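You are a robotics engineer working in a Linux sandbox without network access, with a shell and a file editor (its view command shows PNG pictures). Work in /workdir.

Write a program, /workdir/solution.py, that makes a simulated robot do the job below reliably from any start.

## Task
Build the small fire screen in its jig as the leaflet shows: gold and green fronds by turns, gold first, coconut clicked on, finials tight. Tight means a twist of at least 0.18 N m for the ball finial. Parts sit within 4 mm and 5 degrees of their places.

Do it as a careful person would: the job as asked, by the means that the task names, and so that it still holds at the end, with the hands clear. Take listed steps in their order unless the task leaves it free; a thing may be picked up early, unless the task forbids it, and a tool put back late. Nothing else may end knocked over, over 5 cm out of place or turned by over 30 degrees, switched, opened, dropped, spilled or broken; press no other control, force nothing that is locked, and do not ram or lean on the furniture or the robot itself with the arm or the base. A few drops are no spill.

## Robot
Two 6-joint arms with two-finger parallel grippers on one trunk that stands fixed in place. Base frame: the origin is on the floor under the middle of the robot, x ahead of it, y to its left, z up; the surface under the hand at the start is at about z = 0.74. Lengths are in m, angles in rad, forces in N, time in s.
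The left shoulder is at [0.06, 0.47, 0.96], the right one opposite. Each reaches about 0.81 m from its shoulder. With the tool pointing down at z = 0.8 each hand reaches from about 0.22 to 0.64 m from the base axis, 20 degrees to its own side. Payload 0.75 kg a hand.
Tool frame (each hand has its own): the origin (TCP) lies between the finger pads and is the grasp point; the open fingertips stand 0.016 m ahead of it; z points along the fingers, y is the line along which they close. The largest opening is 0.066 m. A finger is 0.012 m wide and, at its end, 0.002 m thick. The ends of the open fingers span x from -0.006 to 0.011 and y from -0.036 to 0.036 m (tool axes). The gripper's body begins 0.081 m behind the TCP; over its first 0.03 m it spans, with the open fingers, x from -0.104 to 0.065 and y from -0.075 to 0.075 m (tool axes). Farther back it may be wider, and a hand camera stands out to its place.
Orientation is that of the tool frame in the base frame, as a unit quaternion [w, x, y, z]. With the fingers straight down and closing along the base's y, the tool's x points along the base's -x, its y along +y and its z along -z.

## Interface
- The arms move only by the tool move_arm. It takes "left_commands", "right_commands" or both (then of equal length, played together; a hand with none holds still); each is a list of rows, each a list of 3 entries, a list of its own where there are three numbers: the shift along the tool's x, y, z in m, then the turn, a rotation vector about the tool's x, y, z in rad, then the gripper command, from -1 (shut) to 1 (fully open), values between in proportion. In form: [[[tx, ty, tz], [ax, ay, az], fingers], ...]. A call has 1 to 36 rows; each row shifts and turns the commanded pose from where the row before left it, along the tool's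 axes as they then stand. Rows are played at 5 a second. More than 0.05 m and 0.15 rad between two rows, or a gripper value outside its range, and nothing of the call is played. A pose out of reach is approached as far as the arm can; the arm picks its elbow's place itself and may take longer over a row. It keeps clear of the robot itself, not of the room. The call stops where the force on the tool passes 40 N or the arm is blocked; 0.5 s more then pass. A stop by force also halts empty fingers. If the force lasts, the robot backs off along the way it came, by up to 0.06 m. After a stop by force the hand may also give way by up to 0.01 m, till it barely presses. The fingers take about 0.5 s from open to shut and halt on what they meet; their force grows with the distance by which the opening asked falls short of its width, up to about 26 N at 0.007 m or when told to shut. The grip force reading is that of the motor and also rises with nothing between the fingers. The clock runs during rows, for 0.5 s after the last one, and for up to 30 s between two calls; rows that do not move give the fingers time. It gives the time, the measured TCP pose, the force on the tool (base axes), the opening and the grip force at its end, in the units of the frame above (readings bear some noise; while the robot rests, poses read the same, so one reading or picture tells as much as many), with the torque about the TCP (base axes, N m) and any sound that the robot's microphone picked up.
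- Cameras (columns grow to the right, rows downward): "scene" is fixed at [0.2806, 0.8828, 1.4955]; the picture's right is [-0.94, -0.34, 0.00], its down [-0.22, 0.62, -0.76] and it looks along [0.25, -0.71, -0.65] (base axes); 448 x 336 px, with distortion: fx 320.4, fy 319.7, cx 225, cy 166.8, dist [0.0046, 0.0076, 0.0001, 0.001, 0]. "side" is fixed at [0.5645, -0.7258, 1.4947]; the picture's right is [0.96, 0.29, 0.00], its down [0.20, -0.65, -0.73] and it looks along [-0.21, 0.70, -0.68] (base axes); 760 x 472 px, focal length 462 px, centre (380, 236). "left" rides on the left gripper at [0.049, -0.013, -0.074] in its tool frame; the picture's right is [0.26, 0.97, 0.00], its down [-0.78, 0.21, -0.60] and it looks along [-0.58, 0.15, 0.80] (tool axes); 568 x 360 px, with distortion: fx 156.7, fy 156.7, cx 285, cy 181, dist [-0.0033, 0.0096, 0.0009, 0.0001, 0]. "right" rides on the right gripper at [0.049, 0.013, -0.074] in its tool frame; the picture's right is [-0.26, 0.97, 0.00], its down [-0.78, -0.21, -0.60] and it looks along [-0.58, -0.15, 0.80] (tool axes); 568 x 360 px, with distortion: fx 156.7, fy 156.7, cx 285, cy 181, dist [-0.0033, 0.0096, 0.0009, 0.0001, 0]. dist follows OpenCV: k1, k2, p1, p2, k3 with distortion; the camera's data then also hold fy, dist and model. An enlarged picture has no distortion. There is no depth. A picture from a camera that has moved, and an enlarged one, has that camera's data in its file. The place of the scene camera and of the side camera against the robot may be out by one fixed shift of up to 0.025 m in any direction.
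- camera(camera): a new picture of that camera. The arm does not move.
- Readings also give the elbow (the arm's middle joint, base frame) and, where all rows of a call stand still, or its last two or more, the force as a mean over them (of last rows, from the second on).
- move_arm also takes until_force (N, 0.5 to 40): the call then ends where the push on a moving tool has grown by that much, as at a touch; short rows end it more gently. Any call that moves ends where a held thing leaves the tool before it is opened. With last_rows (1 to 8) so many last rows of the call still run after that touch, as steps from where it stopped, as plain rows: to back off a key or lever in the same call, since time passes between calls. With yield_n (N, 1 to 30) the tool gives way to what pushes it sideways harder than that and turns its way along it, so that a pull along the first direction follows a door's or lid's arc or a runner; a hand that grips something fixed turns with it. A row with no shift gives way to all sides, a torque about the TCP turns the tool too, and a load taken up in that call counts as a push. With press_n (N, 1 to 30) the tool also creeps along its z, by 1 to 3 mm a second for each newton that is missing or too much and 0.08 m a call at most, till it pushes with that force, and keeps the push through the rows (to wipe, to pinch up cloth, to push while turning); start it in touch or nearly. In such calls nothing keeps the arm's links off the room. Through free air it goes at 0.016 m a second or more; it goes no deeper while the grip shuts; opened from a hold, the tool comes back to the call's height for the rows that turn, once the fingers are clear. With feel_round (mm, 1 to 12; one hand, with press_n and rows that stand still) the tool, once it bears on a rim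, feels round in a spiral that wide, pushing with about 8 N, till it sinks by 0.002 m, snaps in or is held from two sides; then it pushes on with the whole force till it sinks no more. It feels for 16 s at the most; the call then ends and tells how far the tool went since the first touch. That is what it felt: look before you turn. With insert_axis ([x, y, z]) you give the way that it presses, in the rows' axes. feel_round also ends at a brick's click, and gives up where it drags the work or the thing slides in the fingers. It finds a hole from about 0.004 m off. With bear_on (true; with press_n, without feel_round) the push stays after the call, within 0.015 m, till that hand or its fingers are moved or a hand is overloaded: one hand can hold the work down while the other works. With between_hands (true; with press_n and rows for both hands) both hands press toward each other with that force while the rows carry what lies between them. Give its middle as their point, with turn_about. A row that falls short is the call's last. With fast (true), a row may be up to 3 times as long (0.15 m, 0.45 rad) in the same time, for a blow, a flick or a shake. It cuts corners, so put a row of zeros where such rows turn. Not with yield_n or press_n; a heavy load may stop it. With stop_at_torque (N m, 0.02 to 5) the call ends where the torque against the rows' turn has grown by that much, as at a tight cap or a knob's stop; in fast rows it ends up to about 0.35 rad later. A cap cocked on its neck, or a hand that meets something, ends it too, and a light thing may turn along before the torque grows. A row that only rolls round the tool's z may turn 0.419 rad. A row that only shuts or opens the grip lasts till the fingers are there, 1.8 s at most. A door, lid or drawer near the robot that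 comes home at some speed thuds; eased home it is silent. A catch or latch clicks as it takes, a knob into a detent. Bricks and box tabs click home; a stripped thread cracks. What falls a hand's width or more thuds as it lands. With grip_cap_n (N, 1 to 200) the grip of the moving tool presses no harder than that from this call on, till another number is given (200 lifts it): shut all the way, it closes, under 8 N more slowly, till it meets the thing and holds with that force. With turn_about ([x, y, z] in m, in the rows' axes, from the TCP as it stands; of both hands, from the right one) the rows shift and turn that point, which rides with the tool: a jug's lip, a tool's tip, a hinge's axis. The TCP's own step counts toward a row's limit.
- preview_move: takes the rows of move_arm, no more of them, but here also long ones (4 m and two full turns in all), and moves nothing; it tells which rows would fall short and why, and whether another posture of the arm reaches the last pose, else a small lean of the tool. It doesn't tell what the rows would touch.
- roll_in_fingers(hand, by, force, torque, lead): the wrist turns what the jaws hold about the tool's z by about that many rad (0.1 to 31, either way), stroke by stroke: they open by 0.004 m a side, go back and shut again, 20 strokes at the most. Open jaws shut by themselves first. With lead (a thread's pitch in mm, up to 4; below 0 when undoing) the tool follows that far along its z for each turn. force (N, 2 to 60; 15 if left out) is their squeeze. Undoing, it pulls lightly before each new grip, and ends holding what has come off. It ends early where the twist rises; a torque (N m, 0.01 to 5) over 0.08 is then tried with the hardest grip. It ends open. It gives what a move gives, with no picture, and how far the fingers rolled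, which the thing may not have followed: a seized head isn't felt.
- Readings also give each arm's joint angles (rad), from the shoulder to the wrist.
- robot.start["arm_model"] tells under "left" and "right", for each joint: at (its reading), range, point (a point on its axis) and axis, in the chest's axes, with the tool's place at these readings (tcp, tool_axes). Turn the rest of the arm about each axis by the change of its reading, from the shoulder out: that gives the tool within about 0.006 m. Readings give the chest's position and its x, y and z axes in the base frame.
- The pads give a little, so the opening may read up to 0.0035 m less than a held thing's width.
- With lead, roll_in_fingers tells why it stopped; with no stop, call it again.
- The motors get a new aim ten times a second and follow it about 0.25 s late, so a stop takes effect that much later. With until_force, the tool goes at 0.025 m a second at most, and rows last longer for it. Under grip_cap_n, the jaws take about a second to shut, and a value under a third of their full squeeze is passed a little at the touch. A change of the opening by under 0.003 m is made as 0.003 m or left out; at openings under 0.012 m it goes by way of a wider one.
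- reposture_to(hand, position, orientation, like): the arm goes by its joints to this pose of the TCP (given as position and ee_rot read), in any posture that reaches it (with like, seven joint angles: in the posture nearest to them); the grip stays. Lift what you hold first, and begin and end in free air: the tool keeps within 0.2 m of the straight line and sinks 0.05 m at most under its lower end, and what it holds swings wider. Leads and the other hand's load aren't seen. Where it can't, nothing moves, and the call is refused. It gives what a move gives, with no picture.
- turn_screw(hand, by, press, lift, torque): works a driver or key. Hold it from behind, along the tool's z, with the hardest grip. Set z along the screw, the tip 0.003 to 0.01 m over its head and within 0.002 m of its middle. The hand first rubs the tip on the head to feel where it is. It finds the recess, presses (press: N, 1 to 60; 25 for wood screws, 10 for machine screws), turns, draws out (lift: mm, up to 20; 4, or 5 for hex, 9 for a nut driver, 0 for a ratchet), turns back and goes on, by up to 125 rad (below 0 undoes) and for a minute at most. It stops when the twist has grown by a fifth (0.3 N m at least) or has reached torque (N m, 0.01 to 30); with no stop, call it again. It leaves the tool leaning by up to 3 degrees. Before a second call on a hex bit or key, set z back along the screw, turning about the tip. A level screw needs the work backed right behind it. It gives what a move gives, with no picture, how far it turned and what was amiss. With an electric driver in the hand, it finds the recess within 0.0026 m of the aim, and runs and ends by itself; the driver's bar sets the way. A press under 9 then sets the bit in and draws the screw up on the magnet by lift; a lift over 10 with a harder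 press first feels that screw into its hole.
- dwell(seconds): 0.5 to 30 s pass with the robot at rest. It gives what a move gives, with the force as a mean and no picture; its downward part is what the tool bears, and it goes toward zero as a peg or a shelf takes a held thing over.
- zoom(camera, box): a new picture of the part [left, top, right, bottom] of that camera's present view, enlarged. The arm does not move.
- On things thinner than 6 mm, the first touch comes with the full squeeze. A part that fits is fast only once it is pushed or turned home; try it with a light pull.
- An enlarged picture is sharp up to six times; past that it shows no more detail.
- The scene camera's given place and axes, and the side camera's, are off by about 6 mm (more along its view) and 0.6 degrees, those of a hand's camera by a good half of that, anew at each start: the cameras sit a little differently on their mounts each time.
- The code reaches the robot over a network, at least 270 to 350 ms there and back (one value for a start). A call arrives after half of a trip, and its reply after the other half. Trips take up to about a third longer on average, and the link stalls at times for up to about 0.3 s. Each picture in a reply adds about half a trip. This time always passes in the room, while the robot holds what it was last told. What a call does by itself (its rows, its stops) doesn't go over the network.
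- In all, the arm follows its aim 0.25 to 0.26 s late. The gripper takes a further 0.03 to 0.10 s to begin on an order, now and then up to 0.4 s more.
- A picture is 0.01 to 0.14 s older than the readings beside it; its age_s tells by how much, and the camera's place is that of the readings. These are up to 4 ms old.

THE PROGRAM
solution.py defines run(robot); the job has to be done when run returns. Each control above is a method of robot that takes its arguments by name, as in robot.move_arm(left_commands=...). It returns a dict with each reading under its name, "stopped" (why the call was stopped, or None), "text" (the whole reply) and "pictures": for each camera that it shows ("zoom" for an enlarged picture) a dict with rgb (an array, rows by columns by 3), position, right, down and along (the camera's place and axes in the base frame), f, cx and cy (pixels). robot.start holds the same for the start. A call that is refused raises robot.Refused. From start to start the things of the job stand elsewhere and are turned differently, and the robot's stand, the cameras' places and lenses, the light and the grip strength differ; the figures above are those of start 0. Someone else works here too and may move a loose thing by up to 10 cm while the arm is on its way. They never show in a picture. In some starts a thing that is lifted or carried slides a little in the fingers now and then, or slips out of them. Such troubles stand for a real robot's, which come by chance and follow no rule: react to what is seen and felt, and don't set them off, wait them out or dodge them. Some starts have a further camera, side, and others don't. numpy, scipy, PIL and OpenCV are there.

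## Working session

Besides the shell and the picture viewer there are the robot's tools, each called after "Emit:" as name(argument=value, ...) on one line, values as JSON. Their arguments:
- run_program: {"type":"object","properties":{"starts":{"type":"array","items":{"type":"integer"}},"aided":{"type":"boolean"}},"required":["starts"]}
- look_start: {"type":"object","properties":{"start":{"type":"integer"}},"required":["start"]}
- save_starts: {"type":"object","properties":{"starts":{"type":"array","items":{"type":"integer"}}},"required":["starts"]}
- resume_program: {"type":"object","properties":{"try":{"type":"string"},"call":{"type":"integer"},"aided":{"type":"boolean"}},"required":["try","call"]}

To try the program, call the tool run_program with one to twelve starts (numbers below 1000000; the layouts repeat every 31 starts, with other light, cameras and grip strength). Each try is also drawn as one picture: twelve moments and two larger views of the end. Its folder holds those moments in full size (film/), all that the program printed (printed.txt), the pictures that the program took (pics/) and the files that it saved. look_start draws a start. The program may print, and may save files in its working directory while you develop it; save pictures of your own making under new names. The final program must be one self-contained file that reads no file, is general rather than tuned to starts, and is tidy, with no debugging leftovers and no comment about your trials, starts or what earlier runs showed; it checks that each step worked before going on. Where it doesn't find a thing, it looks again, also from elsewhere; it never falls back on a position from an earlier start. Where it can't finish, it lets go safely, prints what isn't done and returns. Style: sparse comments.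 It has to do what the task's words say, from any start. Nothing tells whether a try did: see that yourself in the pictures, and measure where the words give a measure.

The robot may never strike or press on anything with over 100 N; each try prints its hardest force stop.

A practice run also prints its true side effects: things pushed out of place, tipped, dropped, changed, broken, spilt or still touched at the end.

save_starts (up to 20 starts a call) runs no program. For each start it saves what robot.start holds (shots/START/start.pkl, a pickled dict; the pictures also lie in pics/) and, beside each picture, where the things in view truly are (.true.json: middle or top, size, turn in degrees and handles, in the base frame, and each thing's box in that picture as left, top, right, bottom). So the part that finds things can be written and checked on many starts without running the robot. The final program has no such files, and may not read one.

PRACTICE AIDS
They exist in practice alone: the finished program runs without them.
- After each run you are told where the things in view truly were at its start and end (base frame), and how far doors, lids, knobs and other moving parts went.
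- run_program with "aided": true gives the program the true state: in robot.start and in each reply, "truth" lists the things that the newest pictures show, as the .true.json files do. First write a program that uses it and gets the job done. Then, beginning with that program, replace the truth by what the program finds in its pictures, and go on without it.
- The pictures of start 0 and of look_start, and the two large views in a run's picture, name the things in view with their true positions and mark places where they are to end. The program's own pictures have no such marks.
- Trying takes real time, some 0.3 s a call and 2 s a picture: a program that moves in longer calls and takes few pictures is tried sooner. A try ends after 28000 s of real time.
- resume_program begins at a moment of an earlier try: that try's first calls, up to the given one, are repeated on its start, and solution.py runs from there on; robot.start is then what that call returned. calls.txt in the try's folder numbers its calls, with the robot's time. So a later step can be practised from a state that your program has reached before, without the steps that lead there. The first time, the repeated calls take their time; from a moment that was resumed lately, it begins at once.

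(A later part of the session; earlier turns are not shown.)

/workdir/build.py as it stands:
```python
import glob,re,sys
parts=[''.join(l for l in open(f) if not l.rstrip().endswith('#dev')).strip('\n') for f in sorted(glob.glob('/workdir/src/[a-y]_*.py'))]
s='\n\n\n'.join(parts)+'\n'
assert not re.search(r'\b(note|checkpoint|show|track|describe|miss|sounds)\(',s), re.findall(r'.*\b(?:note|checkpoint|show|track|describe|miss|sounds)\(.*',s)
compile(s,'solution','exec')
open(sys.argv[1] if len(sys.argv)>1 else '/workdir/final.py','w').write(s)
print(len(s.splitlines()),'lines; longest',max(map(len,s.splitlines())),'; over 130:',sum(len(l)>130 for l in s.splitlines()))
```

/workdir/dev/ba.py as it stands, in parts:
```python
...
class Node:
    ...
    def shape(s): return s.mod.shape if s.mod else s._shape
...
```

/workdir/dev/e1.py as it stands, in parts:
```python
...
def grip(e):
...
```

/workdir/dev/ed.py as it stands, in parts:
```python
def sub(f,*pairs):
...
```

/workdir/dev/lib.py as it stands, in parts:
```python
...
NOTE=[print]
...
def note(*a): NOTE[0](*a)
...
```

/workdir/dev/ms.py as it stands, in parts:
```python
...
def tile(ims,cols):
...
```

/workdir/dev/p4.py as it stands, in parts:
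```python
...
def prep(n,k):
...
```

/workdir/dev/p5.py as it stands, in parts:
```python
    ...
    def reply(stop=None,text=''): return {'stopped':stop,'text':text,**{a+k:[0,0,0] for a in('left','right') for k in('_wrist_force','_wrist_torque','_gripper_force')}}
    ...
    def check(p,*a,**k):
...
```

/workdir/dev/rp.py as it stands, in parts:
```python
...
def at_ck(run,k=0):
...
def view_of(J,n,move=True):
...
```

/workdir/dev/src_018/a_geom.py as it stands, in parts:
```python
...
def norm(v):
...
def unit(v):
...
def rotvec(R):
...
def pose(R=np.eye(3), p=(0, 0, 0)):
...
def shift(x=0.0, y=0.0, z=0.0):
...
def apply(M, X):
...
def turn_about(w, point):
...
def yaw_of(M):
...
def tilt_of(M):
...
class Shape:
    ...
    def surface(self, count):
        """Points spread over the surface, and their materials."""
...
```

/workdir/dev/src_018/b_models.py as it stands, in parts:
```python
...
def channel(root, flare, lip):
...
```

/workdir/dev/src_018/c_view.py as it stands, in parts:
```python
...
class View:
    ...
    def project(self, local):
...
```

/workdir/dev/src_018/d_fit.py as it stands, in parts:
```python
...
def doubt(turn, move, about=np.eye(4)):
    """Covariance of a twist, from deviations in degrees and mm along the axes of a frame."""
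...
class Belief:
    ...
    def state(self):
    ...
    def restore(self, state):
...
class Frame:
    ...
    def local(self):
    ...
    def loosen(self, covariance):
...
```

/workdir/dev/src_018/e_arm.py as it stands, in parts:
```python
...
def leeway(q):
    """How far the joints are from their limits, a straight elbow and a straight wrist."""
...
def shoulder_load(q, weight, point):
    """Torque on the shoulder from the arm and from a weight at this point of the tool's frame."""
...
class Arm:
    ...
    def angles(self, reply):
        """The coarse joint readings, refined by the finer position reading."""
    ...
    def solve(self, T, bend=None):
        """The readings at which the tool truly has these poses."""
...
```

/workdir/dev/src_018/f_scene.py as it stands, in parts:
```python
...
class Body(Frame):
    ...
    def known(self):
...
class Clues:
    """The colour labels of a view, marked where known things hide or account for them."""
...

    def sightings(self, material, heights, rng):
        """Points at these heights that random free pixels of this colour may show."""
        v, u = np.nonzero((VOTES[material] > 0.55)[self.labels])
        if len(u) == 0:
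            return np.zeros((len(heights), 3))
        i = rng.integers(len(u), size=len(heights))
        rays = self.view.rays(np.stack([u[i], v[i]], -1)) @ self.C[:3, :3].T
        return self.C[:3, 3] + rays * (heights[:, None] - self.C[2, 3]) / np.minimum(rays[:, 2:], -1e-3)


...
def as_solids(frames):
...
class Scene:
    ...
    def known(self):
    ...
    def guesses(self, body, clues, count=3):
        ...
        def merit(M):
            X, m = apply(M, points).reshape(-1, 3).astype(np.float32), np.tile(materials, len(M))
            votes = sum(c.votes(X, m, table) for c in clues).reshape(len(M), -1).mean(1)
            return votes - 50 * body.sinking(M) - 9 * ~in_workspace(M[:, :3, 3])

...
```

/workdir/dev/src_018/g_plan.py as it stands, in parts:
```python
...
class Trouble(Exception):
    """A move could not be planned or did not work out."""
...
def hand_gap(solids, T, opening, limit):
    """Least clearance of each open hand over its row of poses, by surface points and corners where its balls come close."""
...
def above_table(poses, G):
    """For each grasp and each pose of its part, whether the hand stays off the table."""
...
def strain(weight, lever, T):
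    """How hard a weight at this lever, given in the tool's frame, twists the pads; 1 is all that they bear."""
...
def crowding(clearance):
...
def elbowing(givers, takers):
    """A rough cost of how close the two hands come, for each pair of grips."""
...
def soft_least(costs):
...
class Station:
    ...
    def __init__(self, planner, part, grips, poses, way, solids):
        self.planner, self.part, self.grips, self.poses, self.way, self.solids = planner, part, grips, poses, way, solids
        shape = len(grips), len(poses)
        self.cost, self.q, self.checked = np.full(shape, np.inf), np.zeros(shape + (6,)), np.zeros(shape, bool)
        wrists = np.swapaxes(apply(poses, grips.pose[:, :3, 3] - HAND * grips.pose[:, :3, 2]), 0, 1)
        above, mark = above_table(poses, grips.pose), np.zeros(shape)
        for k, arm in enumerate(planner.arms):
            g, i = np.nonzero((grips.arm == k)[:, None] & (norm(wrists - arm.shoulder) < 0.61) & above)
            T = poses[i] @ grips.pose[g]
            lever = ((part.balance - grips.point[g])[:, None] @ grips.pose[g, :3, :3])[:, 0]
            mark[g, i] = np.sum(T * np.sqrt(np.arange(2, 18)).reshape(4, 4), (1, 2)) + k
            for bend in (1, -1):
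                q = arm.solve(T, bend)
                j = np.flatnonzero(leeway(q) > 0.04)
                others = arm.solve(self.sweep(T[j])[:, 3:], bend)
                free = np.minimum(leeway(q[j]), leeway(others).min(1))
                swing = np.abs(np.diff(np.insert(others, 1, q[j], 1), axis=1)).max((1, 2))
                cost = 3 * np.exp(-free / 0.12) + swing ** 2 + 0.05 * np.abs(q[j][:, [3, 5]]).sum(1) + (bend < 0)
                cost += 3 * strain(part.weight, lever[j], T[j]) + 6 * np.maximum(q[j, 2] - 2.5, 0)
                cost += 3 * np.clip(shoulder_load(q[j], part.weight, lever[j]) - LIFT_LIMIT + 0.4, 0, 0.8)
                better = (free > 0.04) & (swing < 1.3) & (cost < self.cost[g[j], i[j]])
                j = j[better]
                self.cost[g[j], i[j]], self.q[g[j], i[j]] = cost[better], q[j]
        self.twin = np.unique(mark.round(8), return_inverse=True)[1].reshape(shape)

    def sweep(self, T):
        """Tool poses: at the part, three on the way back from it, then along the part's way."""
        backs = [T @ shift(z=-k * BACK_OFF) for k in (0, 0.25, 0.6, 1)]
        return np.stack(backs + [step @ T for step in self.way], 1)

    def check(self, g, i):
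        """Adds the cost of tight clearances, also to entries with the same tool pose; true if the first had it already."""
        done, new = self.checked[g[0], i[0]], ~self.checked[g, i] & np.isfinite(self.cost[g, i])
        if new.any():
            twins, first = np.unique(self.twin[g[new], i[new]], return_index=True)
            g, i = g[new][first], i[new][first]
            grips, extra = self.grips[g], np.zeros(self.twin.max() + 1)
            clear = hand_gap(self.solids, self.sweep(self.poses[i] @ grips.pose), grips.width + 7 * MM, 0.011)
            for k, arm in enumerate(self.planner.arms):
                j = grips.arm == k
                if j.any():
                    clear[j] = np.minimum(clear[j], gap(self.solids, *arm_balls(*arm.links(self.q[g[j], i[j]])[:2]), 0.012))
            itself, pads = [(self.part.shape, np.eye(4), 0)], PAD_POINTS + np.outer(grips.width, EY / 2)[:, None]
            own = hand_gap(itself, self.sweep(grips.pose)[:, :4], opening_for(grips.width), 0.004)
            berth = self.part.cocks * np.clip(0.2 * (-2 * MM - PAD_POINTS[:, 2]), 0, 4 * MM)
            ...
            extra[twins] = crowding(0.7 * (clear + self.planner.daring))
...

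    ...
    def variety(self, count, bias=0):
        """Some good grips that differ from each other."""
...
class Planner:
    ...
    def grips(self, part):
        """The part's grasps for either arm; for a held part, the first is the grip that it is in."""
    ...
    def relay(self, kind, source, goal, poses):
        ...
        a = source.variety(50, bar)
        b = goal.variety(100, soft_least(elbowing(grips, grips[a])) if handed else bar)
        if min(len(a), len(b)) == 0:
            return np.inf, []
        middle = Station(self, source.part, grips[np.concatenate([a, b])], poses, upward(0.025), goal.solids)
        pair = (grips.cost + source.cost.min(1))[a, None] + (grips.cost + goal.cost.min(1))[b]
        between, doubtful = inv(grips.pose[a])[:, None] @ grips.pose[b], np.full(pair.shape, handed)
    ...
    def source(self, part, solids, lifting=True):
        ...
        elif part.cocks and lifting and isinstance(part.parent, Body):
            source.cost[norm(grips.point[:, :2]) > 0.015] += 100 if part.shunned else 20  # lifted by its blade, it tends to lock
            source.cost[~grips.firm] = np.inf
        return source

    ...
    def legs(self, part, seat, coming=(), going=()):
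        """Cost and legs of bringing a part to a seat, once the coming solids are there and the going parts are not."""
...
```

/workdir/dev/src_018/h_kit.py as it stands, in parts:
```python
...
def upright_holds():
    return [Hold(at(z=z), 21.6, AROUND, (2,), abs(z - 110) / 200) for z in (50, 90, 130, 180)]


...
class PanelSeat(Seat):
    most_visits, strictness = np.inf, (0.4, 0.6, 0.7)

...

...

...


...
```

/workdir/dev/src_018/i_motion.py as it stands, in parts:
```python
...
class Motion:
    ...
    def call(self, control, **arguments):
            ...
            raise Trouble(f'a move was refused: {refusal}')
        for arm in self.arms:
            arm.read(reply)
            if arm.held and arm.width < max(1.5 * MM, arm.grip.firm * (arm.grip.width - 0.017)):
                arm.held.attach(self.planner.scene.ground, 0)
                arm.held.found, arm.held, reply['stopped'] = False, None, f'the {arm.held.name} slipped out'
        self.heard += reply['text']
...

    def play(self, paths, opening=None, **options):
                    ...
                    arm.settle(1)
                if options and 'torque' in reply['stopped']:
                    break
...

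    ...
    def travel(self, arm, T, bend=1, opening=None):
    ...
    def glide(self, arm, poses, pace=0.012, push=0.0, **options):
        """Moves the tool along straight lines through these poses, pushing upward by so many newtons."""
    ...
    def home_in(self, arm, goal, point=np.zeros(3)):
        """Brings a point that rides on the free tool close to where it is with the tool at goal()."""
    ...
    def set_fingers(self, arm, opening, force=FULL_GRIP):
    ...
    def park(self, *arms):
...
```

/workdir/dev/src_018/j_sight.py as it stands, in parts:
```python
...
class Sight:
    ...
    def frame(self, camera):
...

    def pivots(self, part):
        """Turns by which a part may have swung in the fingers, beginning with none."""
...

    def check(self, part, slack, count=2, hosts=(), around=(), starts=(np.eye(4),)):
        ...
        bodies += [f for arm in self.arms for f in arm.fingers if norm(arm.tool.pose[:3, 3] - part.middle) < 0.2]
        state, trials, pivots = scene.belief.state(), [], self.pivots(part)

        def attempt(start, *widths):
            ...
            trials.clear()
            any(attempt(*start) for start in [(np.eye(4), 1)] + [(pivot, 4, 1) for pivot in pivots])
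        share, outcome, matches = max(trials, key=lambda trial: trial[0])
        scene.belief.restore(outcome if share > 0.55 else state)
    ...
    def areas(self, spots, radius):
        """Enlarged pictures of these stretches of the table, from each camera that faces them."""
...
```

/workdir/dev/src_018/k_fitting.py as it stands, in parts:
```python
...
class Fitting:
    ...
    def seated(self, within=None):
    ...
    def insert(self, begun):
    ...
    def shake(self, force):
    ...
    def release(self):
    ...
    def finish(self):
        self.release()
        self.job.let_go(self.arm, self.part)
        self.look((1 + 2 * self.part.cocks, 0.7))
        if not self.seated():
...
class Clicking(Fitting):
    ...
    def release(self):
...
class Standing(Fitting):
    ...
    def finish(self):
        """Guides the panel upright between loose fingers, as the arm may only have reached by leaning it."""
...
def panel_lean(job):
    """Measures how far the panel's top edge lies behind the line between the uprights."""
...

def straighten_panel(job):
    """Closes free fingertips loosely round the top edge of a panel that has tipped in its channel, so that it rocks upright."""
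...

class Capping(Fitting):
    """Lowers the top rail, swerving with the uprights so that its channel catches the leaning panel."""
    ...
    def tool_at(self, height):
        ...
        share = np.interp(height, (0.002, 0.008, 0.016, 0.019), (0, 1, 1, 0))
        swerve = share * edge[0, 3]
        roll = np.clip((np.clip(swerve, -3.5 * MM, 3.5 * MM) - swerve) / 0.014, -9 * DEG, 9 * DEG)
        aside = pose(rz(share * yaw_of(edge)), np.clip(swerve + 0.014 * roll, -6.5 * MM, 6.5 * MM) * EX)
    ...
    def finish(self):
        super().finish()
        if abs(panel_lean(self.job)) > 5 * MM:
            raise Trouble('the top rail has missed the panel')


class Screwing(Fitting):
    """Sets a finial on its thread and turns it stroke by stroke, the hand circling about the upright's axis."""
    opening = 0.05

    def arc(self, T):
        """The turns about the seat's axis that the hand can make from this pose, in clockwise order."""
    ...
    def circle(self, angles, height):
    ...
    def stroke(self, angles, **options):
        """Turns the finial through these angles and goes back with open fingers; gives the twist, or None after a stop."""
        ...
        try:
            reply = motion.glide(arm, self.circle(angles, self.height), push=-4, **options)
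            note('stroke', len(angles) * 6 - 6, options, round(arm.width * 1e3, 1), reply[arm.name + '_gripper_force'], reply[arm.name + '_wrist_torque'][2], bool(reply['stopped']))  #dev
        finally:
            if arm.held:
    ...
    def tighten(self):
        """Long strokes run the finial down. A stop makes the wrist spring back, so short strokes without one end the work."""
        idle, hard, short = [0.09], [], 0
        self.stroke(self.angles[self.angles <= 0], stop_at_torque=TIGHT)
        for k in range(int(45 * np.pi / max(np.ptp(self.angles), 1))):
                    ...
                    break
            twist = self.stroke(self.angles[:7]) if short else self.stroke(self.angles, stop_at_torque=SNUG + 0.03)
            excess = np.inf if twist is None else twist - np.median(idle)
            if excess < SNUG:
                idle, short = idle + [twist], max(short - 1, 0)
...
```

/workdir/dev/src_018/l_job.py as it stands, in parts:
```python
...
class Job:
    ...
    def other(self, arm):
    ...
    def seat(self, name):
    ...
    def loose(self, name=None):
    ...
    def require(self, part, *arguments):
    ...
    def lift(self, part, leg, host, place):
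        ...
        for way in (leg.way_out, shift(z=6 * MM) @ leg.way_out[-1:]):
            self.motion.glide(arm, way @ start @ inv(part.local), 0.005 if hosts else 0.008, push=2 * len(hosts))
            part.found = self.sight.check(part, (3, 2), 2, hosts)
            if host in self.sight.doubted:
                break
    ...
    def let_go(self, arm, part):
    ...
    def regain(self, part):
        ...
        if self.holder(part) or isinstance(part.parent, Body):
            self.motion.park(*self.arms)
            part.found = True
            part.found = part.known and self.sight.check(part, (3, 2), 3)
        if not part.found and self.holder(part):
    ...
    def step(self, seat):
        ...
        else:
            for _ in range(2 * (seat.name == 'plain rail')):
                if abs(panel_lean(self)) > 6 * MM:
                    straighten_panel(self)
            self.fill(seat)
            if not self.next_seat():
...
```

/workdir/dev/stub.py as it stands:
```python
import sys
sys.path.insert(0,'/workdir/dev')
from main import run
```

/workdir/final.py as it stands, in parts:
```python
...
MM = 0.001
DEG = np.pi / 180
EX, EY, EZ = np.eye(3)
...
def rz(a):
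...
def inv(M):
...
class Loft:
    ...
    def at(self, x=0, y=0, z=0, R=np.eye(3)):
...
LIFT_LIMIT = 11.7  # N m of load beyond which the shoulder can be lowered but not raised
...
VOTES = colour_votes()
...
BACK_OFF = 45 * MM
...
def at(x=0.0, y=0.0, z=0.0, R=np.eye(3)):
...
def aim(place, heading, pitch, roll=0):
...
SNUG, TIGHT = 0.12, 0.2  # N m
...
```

```bash
cd /workdir/dev; cat ed.py; cat > t.py <<'E'
import sys; sys.path.insert(0,'/workdir/dev'); from ed import sub
sub('g_plan',
("        above, mark = above_table(poses, grips.pose), np.zeros(shape)\n","    def sweep(self, T):"),
'''        above, mark = above_table(poses, grips.pose), np.zeros(shape)
        for k, arm in enumerate(planner.arms):
            entries = np.argwhere((grips.arm == k)[:, None] & (norm(wrists - arm.shoulder) < 0.61) & above)
            for g, i in np.array_split(entries.T, len(entries) // 4000 + 1, axis=1):
                T = poses[i] @ grips.pose[g]
                mark[g, i] = np.sum(T * np.sqrt(np.arange(2, 18)).reshape(4, 4), (1, 2)) + k
                self.rate_postures(arm, T, g, i)
        self.twin = np.unique(mark.round(8), return_inverse=True)[1].reshape(shape)

    def rate_postures(self, arm, T, g, i):
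        weight, lever = self.part.weight, ((self.part.balance - self.grips.point[g])[:, None] @ self.grips.pose[g, :3, :3])[:, 0]
        for bend in (1, -1):
            q = arm.solve(T, bend)
            j = np.flatnonzero(leeway(q) > 0.04)
            others = arm.solve(self.sweep(T[j])[:, 3:], bend)
            free = np.minimum(leeway(q[j]), leeway(others).min(1))
            swing = np.abs(np.diff(np.insert(others, 1, q[j], 1), axis=1)).max((1, 2))
            cost = 3 * np.exp(-free / 0.12) + swing ** 2 + 0.05 * np.abs(q[j][:, [3, 5]]).sum(1) + (bend < 0)
            cost += 3 * strain(weight, lever[j], T[j]) + 6 * np.maximum(q[j, 2] - 2.5, 0)
            cost += 3 * np.clip(shoulder_load(q[j], weight, lever[j]) - LIFT_LIMIT + 0.4, 0, 0.8)
            better = (free > 0.04) & (swing < 1.3) & (cost < self.cost[g[j], i[j]])
            j = j[better]
            self.cost[g[j], i[j]], self.q[g[j], i[j]] = cost[better], q[j]

''',
'''        b = goal.variety(100, soft_least(elbowing(grips, grips[a])) if handed else bar)
        if min(len(a), len(b)) == 0:
            return np.inf, []
''','''        taking = (grips.cost + source.cost.min(1))[a]
        worse = np.minimum(taking - taking.min(initial=np.inf), 24) / 3
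        b = goal.variety(100, soft_least(elbowing(grips, grips[a]) + worse) if handed else bar)
        if min(len(a), len(b)) == 0:
            return np.inf, []
''',
"pair = (grips.cost + source.cost.min(1))[a, None] + (grips","pair = taking[:, None] + (grips",
'''            source.cost[norm(grips.point[:, :2]) > 0.015] += 100 if part.shunned else 20  # lifted by its blade, it tends to lock
''','''            # Lifted by its blade, a frond tends to lock on its post, above all with the fingers across the blade.
            across = np.sum(unit(grips.point) * grips.pose[:, :3, 2], 1) > -0.93
            source.cost[:, 0] += (norm(grips.point[:, :2]) > 0.015) * np.where(across | bool(part.shunned), 100, 20)
''')
sub('h_kit',"abs(z - 110) / 200) for z in (50, 90, 130, 180)]","cost) for z, cost in ((50, 2.5), (90, 0.3), (130, 0), (180, 0.4))]",
"(0.4, 0.6, 0.7)","(0.4, 0.8, 0.7)")
sub('f_scene','''    def sightings(self, material''','''    def agreement(self, M, X, materials, table=VOTES):
        """The mean vote on these points of a body, for each of its poses."""
        X = apply(M, X).reshape(-1, 3).astype(np.float32)
        return self.votes(X, np.tile(materials, len(M)), table).reshape(len(M), -1).mean(1)

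    def sightings(self, material''',
'''            X, m = apply(M, points).reshape(-1, 3).astype(np.float32), np.tile(materials, len(M))
            votes = sum(c.votes(X, m, table) for c in clues).reshape(len(M), -1).mean(1)
''','''            votes = sum(c.agreement(M, points, materials, table) for c in clues)
''')
sub('j_sight',("    def pivots(self, part):","    def check(self"),
'''    def swings(self, arm, views):
        """The turns between the pads that best explain where the colours of a held part are seen."""
        part, axes = arm.held, [EY] + [arm.held.local[:3, 0]] * (not arm.grip.firm)
        turns = np.array([turn_about(a * DEG * axis, 8 * MM * EZ) for a in range(-180, 180, 3) for axis in axes])
        others, M = [b for b in self.scene.known() if b is not part], arm.tool.pose @ turns @ part.local
        votes = sum(Clues(view, as_solids(others + view.robot)).agreement(M, *part.shape.surface(150)) for view in views)
        return turns[np.argsort(-votes)[[0, 4, 12]]]

''',
"        state, trials, pivots = scene.belief.state(), [], self.pivots(part)\n","        state, trials = scene.belief.state(), []\n",
'''            any(attempt(*start) for start in [(np.eye(4), 1)] + [(pivot, 4, 1) for pivot in pivots])
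''','''            any(attempt(np.eye(4), *widths) for widths in ((1,), (4, 1)))
        for arm in self.arms:
            if arm.held is part and max(trial[0] for trial in trials) < 0.62:
                scene.belief.restore(state)
                tip = arm.tool.pose[:3, 3]
                views[:] = self.areas([tip], 1.2 * norm(apply(part.pose, part.dots) - tip).max())
                any(attempt(turn, 4, 1) for turn in self.swings(arm, views))
''')
sub('i_motion',"if options and 'torque' in reply['stopped']:","if options and any(cause in reply['stopped'] for cause in ('torque', 'left the tool')):")
sub('k_fitting',
'''        self.release()
        motion.glide(arm, [arm.tool.pose])
        motion.set_fingers(arm, 8''','''        if abs(self.part.pose[1, 3] - seat.pose()[1, 3]) > 2 * MM:
            self.shake(-2)
        self.release()
        motion.glide(arm, [arm.tool.pose])
        motion.set_fingers(arm, 8''',
("def straighten_panel(job):","class Capping"),
'''def rock_panel(job, side, beyond):
    """With a fingertip on the near (-1) or far (1) face of the tipped panel, takes its top edge somewhat beyond upright."""
    motion, panel, options = job.motion, job.seat('panel').part, [(np.inf, None, None)]
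    base = pose(rz(yaw_of(panel.parent.pose)), job.seat('panel').pose()[:3, 3])
    ways = itertools.product(np.linspace(-0.12, 0.12, 9), (0.16, 0.19), range(-40, 41, 20), range(0, 91, 6), (0, 90, -90))
    T = np.array([aim((0, y, z), *angles) for y, z, *angles in ways])
    girth = np.abs(T[:, 0, :2]) @ (6 * MM, 2 * MM) + 2.4 * MM
    start, end = (base @ pose(p=np.outer(side * (girth + x), EX)) @ T @ at(-3.5, 0, -15.5) for x in (0.028, -beyond))
    sweeps = np.stack([start @ shift(z=-BACK_OFF), start, end], 1)
    for arm in job.arms:
        free = leeway(arm.solve(sweeps, 1)).min(1)
        cost = 3 * np.abs(T[:, 0, 2] - (side < 0)) + 3 * np.exp(-free / 0.12) + 0.5 * job.planner.rng.random(len(T))
        best = np.argsort(cost)[:300]
        clear = [hand_gap(solids, poses, np.zeros(len(best)), 0.012)
                 for solids, poses in ((job.planner.solids(panel), sweeps[best]), (as_solids([panel]), sweeps[best, :2]))]
        cost = np.where((free[best] > 0.06) & (not arm.held), cost[best] + crowding(0.5 * np.minimum(*clear) - MM), np.inf)
        options.append((cost.min(), arm, sweeps[best[cost.argmin()]]))
    cost, arm, sweep = min(options, key=lambda option: option[0])
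    note('rock', side, cost, arm and (arm.name, sweep[-1][:3, 2].round(2).tolist(), (apply(inv(base) @ sweep[-1], 0.0155 * EZ) * 1e3).round()))  #dev
    if arm:
        motion.park(job.other(arm))
        motion.travel(arm, sweep[0], 1, 0)
        motion.home_in(arm, lambda: sweep[1])
        motion.glide(arm, sweep[[2, 2, 2]], 0.003)
        motion.glide(arm, sweep[1::-1], 0.006)


''',
"        swerve = share * edge[0, 3]\n","        swerve = 1.25 * share * edge[0, 3]  # the panel rocks along a little\n",
'''        super().finish()
        if abs(panel_lean(self.job)) > 5 * MM:
            raise Trouble('the top rail has missed the panel')
''','''        """A rail that has come to rest on the panel's edge drops home once the panel is pushed under its channel."""
        self.release()
        self.job.let_go(self.arm, self.part)
        for push in range(4):
            if push:
                rock_panel(self.job, -1, 2.5 * MM * push)
            self.job.require(self.part, (3, 1.5), 2, self.hosts[:2], (), [np.eye(4), shift(z=-self.height)])
            lean = panel_lean(self.job)
            if self.height < 7 * MM or lean > -2 * MM:
                break
        if not self.seated() or abs(lean) > 5 * MM:
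            raise Trouble('the top rail does not sit on the panel')
''',
'''    opening = 0.05

''','''    opening, press = 0.05, 4

''',
"push=-4, **options)\n","push=-self.press, **options)\n",
'''bool(reply['stopped']))  #dev
''','''bool(reply['stopped']), self.press)  #dev
            if self.press > Screwing.press and not reply['stopped']:
                motion.glide(arm, [arm.tool.pose])
''',
'''        idle, hard, short = [0.09], [], 0
''','''        idle, hard, short, before = [0.09], [], 0, np.inf
''',
'''                    break
            twist = self.stroke(self.angles[:7]) if short else self.stroke(self.angles, stop_at_torque=SNUG + 0.03)
''','''                    break
                if before - self.height < 0.75 * MM:
                    self.press = min(self.press + 7, 15)  # so that the upright no longer turns along
                before = self.height
            long = self.angles[:14] if self.height < 2.5 * MM else self.angles
            twist = self.stroke(self.angles[:7]) if short else self.stroke(long, stop_at_torque=SNUG + 0.03)
''')
sub('l_job','''            for _ in range(2 * (seat.name == 'plain rail')):
                if abs(panel_lean(self)) > 6 * MM:
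                    straighten_panel(self)
''','''            if seat.name == 'plain rail' and panel_lean(self) > 6 * MM:
                rock_panel(self, 1, 2 * MM)
''',
'''            self.motion.glide(arm, way @ start @ inv(part.local), 0.005 if hosts else 0.008, push=2 * len(hosts))
            part.found = self.sight.check(part, (3, 2), 2, hosts)
''','''            poses = way @ start @ inv(part.local)
            self.motion.glide(arm, poses, 0.005 if hosts else 0.008, push=2 * len(hosts))
            if part.cocks and arm.tool.pose[2, 3] < poses[-1, 2, 3] - 3 * MM:
                self.sight.doubted.update(hosts)  # the hand sags under the weight of the rack
            part.found = self.sight.check(part, (3, 2), 2, hosts)
''',
'''            self.motion.park(*self.arms)
            part.found = True
''','''            for arm in self.arms:
                with suppress(Trouble):
                    self.motion.park(arm)
            part.found = True
''')
E
python t.py; cd ..; python build.py; python dev/lint.py | head -5; sed -n 30,80p dev/p5.py
```

```text
def sub(f,*pairs):
    f='/workdir/src/'+f+'.py' if '/' not in f else f; s=open(f).read()
    for a,b in zip(pairs[::2],pairs[1::2]):
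        if isinstance(a,tuple):
            i=s.index(a[0]); j=s.index(a[1],i+1) if a[1] else len(s); s=s[:i]+b+s[j:]
        else:
            assert a in s,('missing',a); s=s.replace(a,b)
    open(f,'w').write(s)
2926 lines; longest 130 ; over 130: 0
once: ['__len__', '__getitem__']
attrs never read: set()
shadows shift z
shadows at z
shadows normals side
    def check(p,*a,**k):
        if p.name=='finial' and isinstance(p.parent,Body): p.put(p.parent,at(z=227.5),doubt(1,1))
        clock[0]+=2; return True
    M.play,M.call,M.set_fingers,M.press,J.take,J.sight.check=play,call,fingers,press,take2,check
    M.robot.reposture_to=M.robot.move_arm=M.robot.dwell=None
    def hunt(p,l=0): raise Trouble('?')
    J.sight.hunt=hunt; lib.print=lambda e:log.append('!'+str(e).replace('the ','')[:28]+'!')
    out=[]
    for seat in [None]+J.seats:
        name=seat.name if seat else 'clear'; t=time.time(); log.clear()
        if not only or any(o in name for o in only):
            J.planner.daring=0.
            for _ in range(8):
                try:
                    if name=='plain rail' and not _: straighten_panel(J)
                    J.fill(seat) if seat else J.clear_jig()
                except Trouble as e: lib.print(e)
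                ok=seat.part if seat else J.jig_clear
                if ok: break
            if len([l for l in log if l[:1] not in '~'])>2 or not ok or time.time()-t>8: out.append(''.join(w[:2] for w in name.split()[:2])+':'+''.join(log)+('' if ok else ' FAIL')+(f'({time.time()-t:.0f}s)' if time.time()-t>8 else ''))
        if seat and not seat.part:
            for a in J.arms: a.held=None; a.width=.066; setq(a,a.solve(lookouts(a.side)[-1],1))
            part=[b for b in J.scene.bodies if b.name==seat.name and b not in[s.part for s in J.seats]][0]
            h=seat.hosts[0].part; part.put(h,inv(h.pose)@seat.pose(),doubt(.1,.1)); part.found=True; seat.part=part
    return ' '.join(out)+f' sim {clock[0]:.0f}'
if __name__=='__main__':
  ns=[a for a in sys.argv[1:] if a[0].isdigit()]
  for n in ns:
    J=getworld(n); NOTE[0]=print if len(ns)==1 else lambda *a:0; t=time.time()
    try: print(n,J.scene.jig.pose[:2,3],kin(J,[a for a in sys.argv[1:] if not a[0].isdigit()],[]),'cpu',round(time.time()-t),flush=True)
    except Exception: print(n," ".join(traceback.format_exc()[-300:].split()))
```

```bash
cd /workdir/dev; cat > t.py <<'E'
import sys; sys.path.insert(0,'/workdir/dev'); from ed import sub
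sub('/workdir/dev/p5.py',"if name=='plain rail' and not _: straighten_panel(J)",'''if name=='plain rail' and not _:
                        keep=NOTE[0]; NOTE[0]=lambda *a: a[0]=='rock' and log.extend(['',f'{a[2]:.1f} {a[3] and (a[3][0][0],a[3][1],a[3][2][1:].tolist())} ']); rock_panel(J,1,.002)
                        r=J.loose(name)[0]; was=r.parent,r.local.copy(); h=seat.hosts[0].part; r.put(h,inv(h.pose)@shift(-.004)@seat.pose(.011),0); rock_panel(J,-1,.0075); r.put(*was,0); NOTE[0]=keep''')
from rp import *
for run,k,ns in (('018_start131',-1,(579,580,581)),('018_start145',15,(369,370,371))):
    J=at_ck(run,k); arm=next(a for a in J.arms if a.held); part=arm.held
    views=[view_of(J,n) for n in ns]
    for t in J.sight.swings(arm,views):
        st=J.scene.belief.state(); J.scene.belief.values[part.slot]=t@part.local
        for k in (4,1):
            part.loosen(k*k*doubt(1.5,1,shift(*part.balance))); m=J.scene.fit(views,[part,*arm.fingers],24*k)
        print(run,np.round(rotvec(t)/DEG),m[part],part.middle,tilt_of(part.pose)/DEG); J.scene.belief.restore(st)
E
python t.py 2>&1 | tail; cat > t.py <<'E'
from p4 import *
import time,resource
for n,k in (('018_145@8',7),('018_125@-1',8),('018_126@9',8),('018_152@10',8)):
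    J=prep(n,k); seat=J.seats[k]; P=J.planner; part=J.loose(seat.name)[0]; part.shunned.clear()
    for _ in range(3):
        t=time.time(); c,l=P.legs(part,seat); print('   ',round(time.time()-t,1),resource.getrusage(0).ru_maxrss//1000)
E
timeout 400 python t.py 2>&1 | cut -c1-200 | sed 's/ lee [0-9. ]* q4 [0-9. -]*//g' | paste - -
```

```text
018_start131 [0. 0. 0.] (np.float64(0.6632246610412968), np.float64(341.6487843535109)) [0.5  0.39 0.92] 62.88271605041826
018_start131 [ 0. 12.  0.] (np.float64(0.5600926671632891), np.float64(297.66189079160574)) [0.51 0.4  0.9 ] 73.21374902415431
018_start131 [ 0. 27.  0.] (np.float64(0.643681487487916), np.float64(298.19861257688814)) [0.51 0.41 0.88] 84.17509256159143
018_start145 [  0. -72.   0.] (np.float64(0.360499131473767), np.float64(947.2105775931822)) [ 0.23 -0.35  1.11] 102.84220854615045
018_start145 [  0. -66.   0.] (np.float64(0.36860227798141465), np.float64(957.7135432808125)) [ 0.23 -0.34  1.11] 99.47025308462679
018_start145 [  0. -57.   0.] (np.float64(0.27693948296709453), np.float64(1278.338448997391)) [ 0.23 -0.34  1.11] 93.96116133801635
plan arching green frond [115.36  40.55] ['hand over right at [0, 0, 7] tilt 24>53', 'keep left at [8, -48, 4] tilt 122>63']	    9.5 496
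plan arching green frond [115.42  36.26] ['hand over right at [0, 0, 7] tilt 24>86', 'keep left at [9, -78, -9] tilt 59>58']	    8.8 544
plan arching green frond [115.33  36.44] ['hand over right at [0, 0, 7] tilt 24>71', 'keep left at [9, -78, -9] tilt 50>68']	    8.6 546
plan rising gold frond [  inf 42.03] ['hand over left at [0, 0, 7] tilt 11>102', 'keep right at [-5, 31, 10] tilt 79>127']	    8.5 626
plan rising gold frond [  inf 38.06] ['hand over left at [0, 0, 7] tilt 17>84', 'keep right at [-5, 31, 10] tilt 94>77']	    8.0 630
plan rising gold frond [  inf 37.81] ['hand over left at [0, 0, 7] tilt 5>84', 'keep right at [-5, 31, 10] tilt 91>48']	    8.0 630
plan rising gold frond [106.94    inf  35.8 ] ['hand over left at [0, 0, 7] tilt 40>54', 'keep right at [-12, 76, 28] tilt 103>32']	    8.6 643
plan rising gold frond [106.94    inf  38.25] ['hand over left at [0, 0, 7] tilt 17>85', 'keep right at [-5, 31, 10] tilt 94>78']	    8.9 647
plan rising gold frond [106.94    inf  34.93] ['hand over left at [0, 0, 7] tilt 28>70', 'keep right at [-12, 76, 28] tilt 91>65']	    8.5 647
plan rising gold frond [106.66    inf  31.89] ['hand over left at [0, 0, 7] tilt 12>82', 'keep right at [-12, 76, 28] tilt 109>50']	    8.9 663
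plan rising gold frond [106.66    inf  31.9 ] ['hand over left at [0, 0, 7] tilt 18>104', 'keep right at [-11, 64, 26] tilt 82>80']	    8.4 663
plan rising gold frond [106.66    inf  32.27] ['hand over left at [0, 0, 7] tilt 23>60', 'keep right at [-12, 76, 28] tilt 115>78']	    8.7 663
```

```bash
cd /workdir/dev; rm -f ../v/*; cat > t.py <<'E'
from rp import *
ims=[]
for run,k,ns in (('018_start131',-1,(579,580,581)),('018_start145',15,(369,370,371))):
    J=at_ck(run,k); arm=next(a for a in J.arms if a.held); part=arm.held
    J.scene.belief.values[part.slot]=inv(arm.grip.pose)
    views=[view_of(J,n) for n in ns]
    A=np.arange(-180,180,10); turns=np.array([turn_about(a*DEG*EY,8*MM*EZ) for a in A]); M=arm.tool.pose@turns@part.local
    others=[b for b in J.scene.known() if b is not part]
    for v in views: print(v.camera,(100*Clues(v,as_solids(others+v.robot)).agreement(M,*part.shape.surface(150))).astype(int).tolist())
    t=J.sight.swings(arm,views); print(np.round(rotvec(t)/DEG)[:,1])
    for v in views:
        im=v.rgb[:,:,::-1].copy()
        for T,col in ((t[0],(0,255,0)),(np.eye(4),(255,0,255))):
            for u in v.project(apply(inv(v.frame.pose)@arm.tool.pose@T@part.local,part.shape.surface(150)[0])): cv2.circle(im,tuple(int(x) for x in np.clip(u,-9999,9999)),2,col,-1)
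        ims.append(cv2.resize(im,(480,310)))
cv2.imwrite('../v/a.png',np.vstack([np.hstack(ims[:3]),np.hstack(ims[3:])]))
E
python t.py 2>&1 | tail
```

```text
side [-3, 0, 3, 5, 7, 3, 3, 1, -5, -3, -12, -31, -37, -45, -44, -42, -44, -43, -34, -32, -21, -10, 4, 12, 34, 30, 29, 29, 19, 13, -10, -31, -34, -33, -10, -4]
scene [-17, -14, -11, -18, -41, -61, -66, -69, -70, -70, -64, -58, -53, -51, -48, -47, -50, -57, -58, -58, -48, -34, -20, -25, -10, -10, -14, -16, -16, -16, -17, -17, -18, -18, -18, -17]
left [-28, -30, -28, -6, -15, -40, -58, -62, -67, -71, -71, -64, -46, -45, -41, -39, -32, -30, -22, -27, -25, -22, 2, 12, 7, -5, -10, -15, -15, -15, -19, -25, -23, -24, -28, -27]
[60. 72. 84.]
scene [-69, -73, -72, -69, -68, -66, -40, -24, -18, -17, -14, -24, -42, -51, -60, -57, -60, -68, -71, -67, -56, -46, -53, -58, -58, -63, -61, -60, -47, -39, -26, -30, -36, -46, -63, -68]
side [-19, -16, -10, -14, -20, -16, -12, -10, -7, -6, -8, -2, -2, -12, -26, -36, -47, -53, -60, -62, -64, -64, -64, -64, -64, -64, -60, -51, -48, 0, 21, 20, 3, -2, -8, -20]
right [-29, -33, -31, -28, -22, -29, -40, -48, -43, -33, -40, -38, -40, -39, -40, -40, -41, -42, -40, -36, -34, -29, -24, -24, -19, -21, -26, -46, -56, -60, -60, -44, -35, -35, -34, -29]
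[126. -90. -72.]
```

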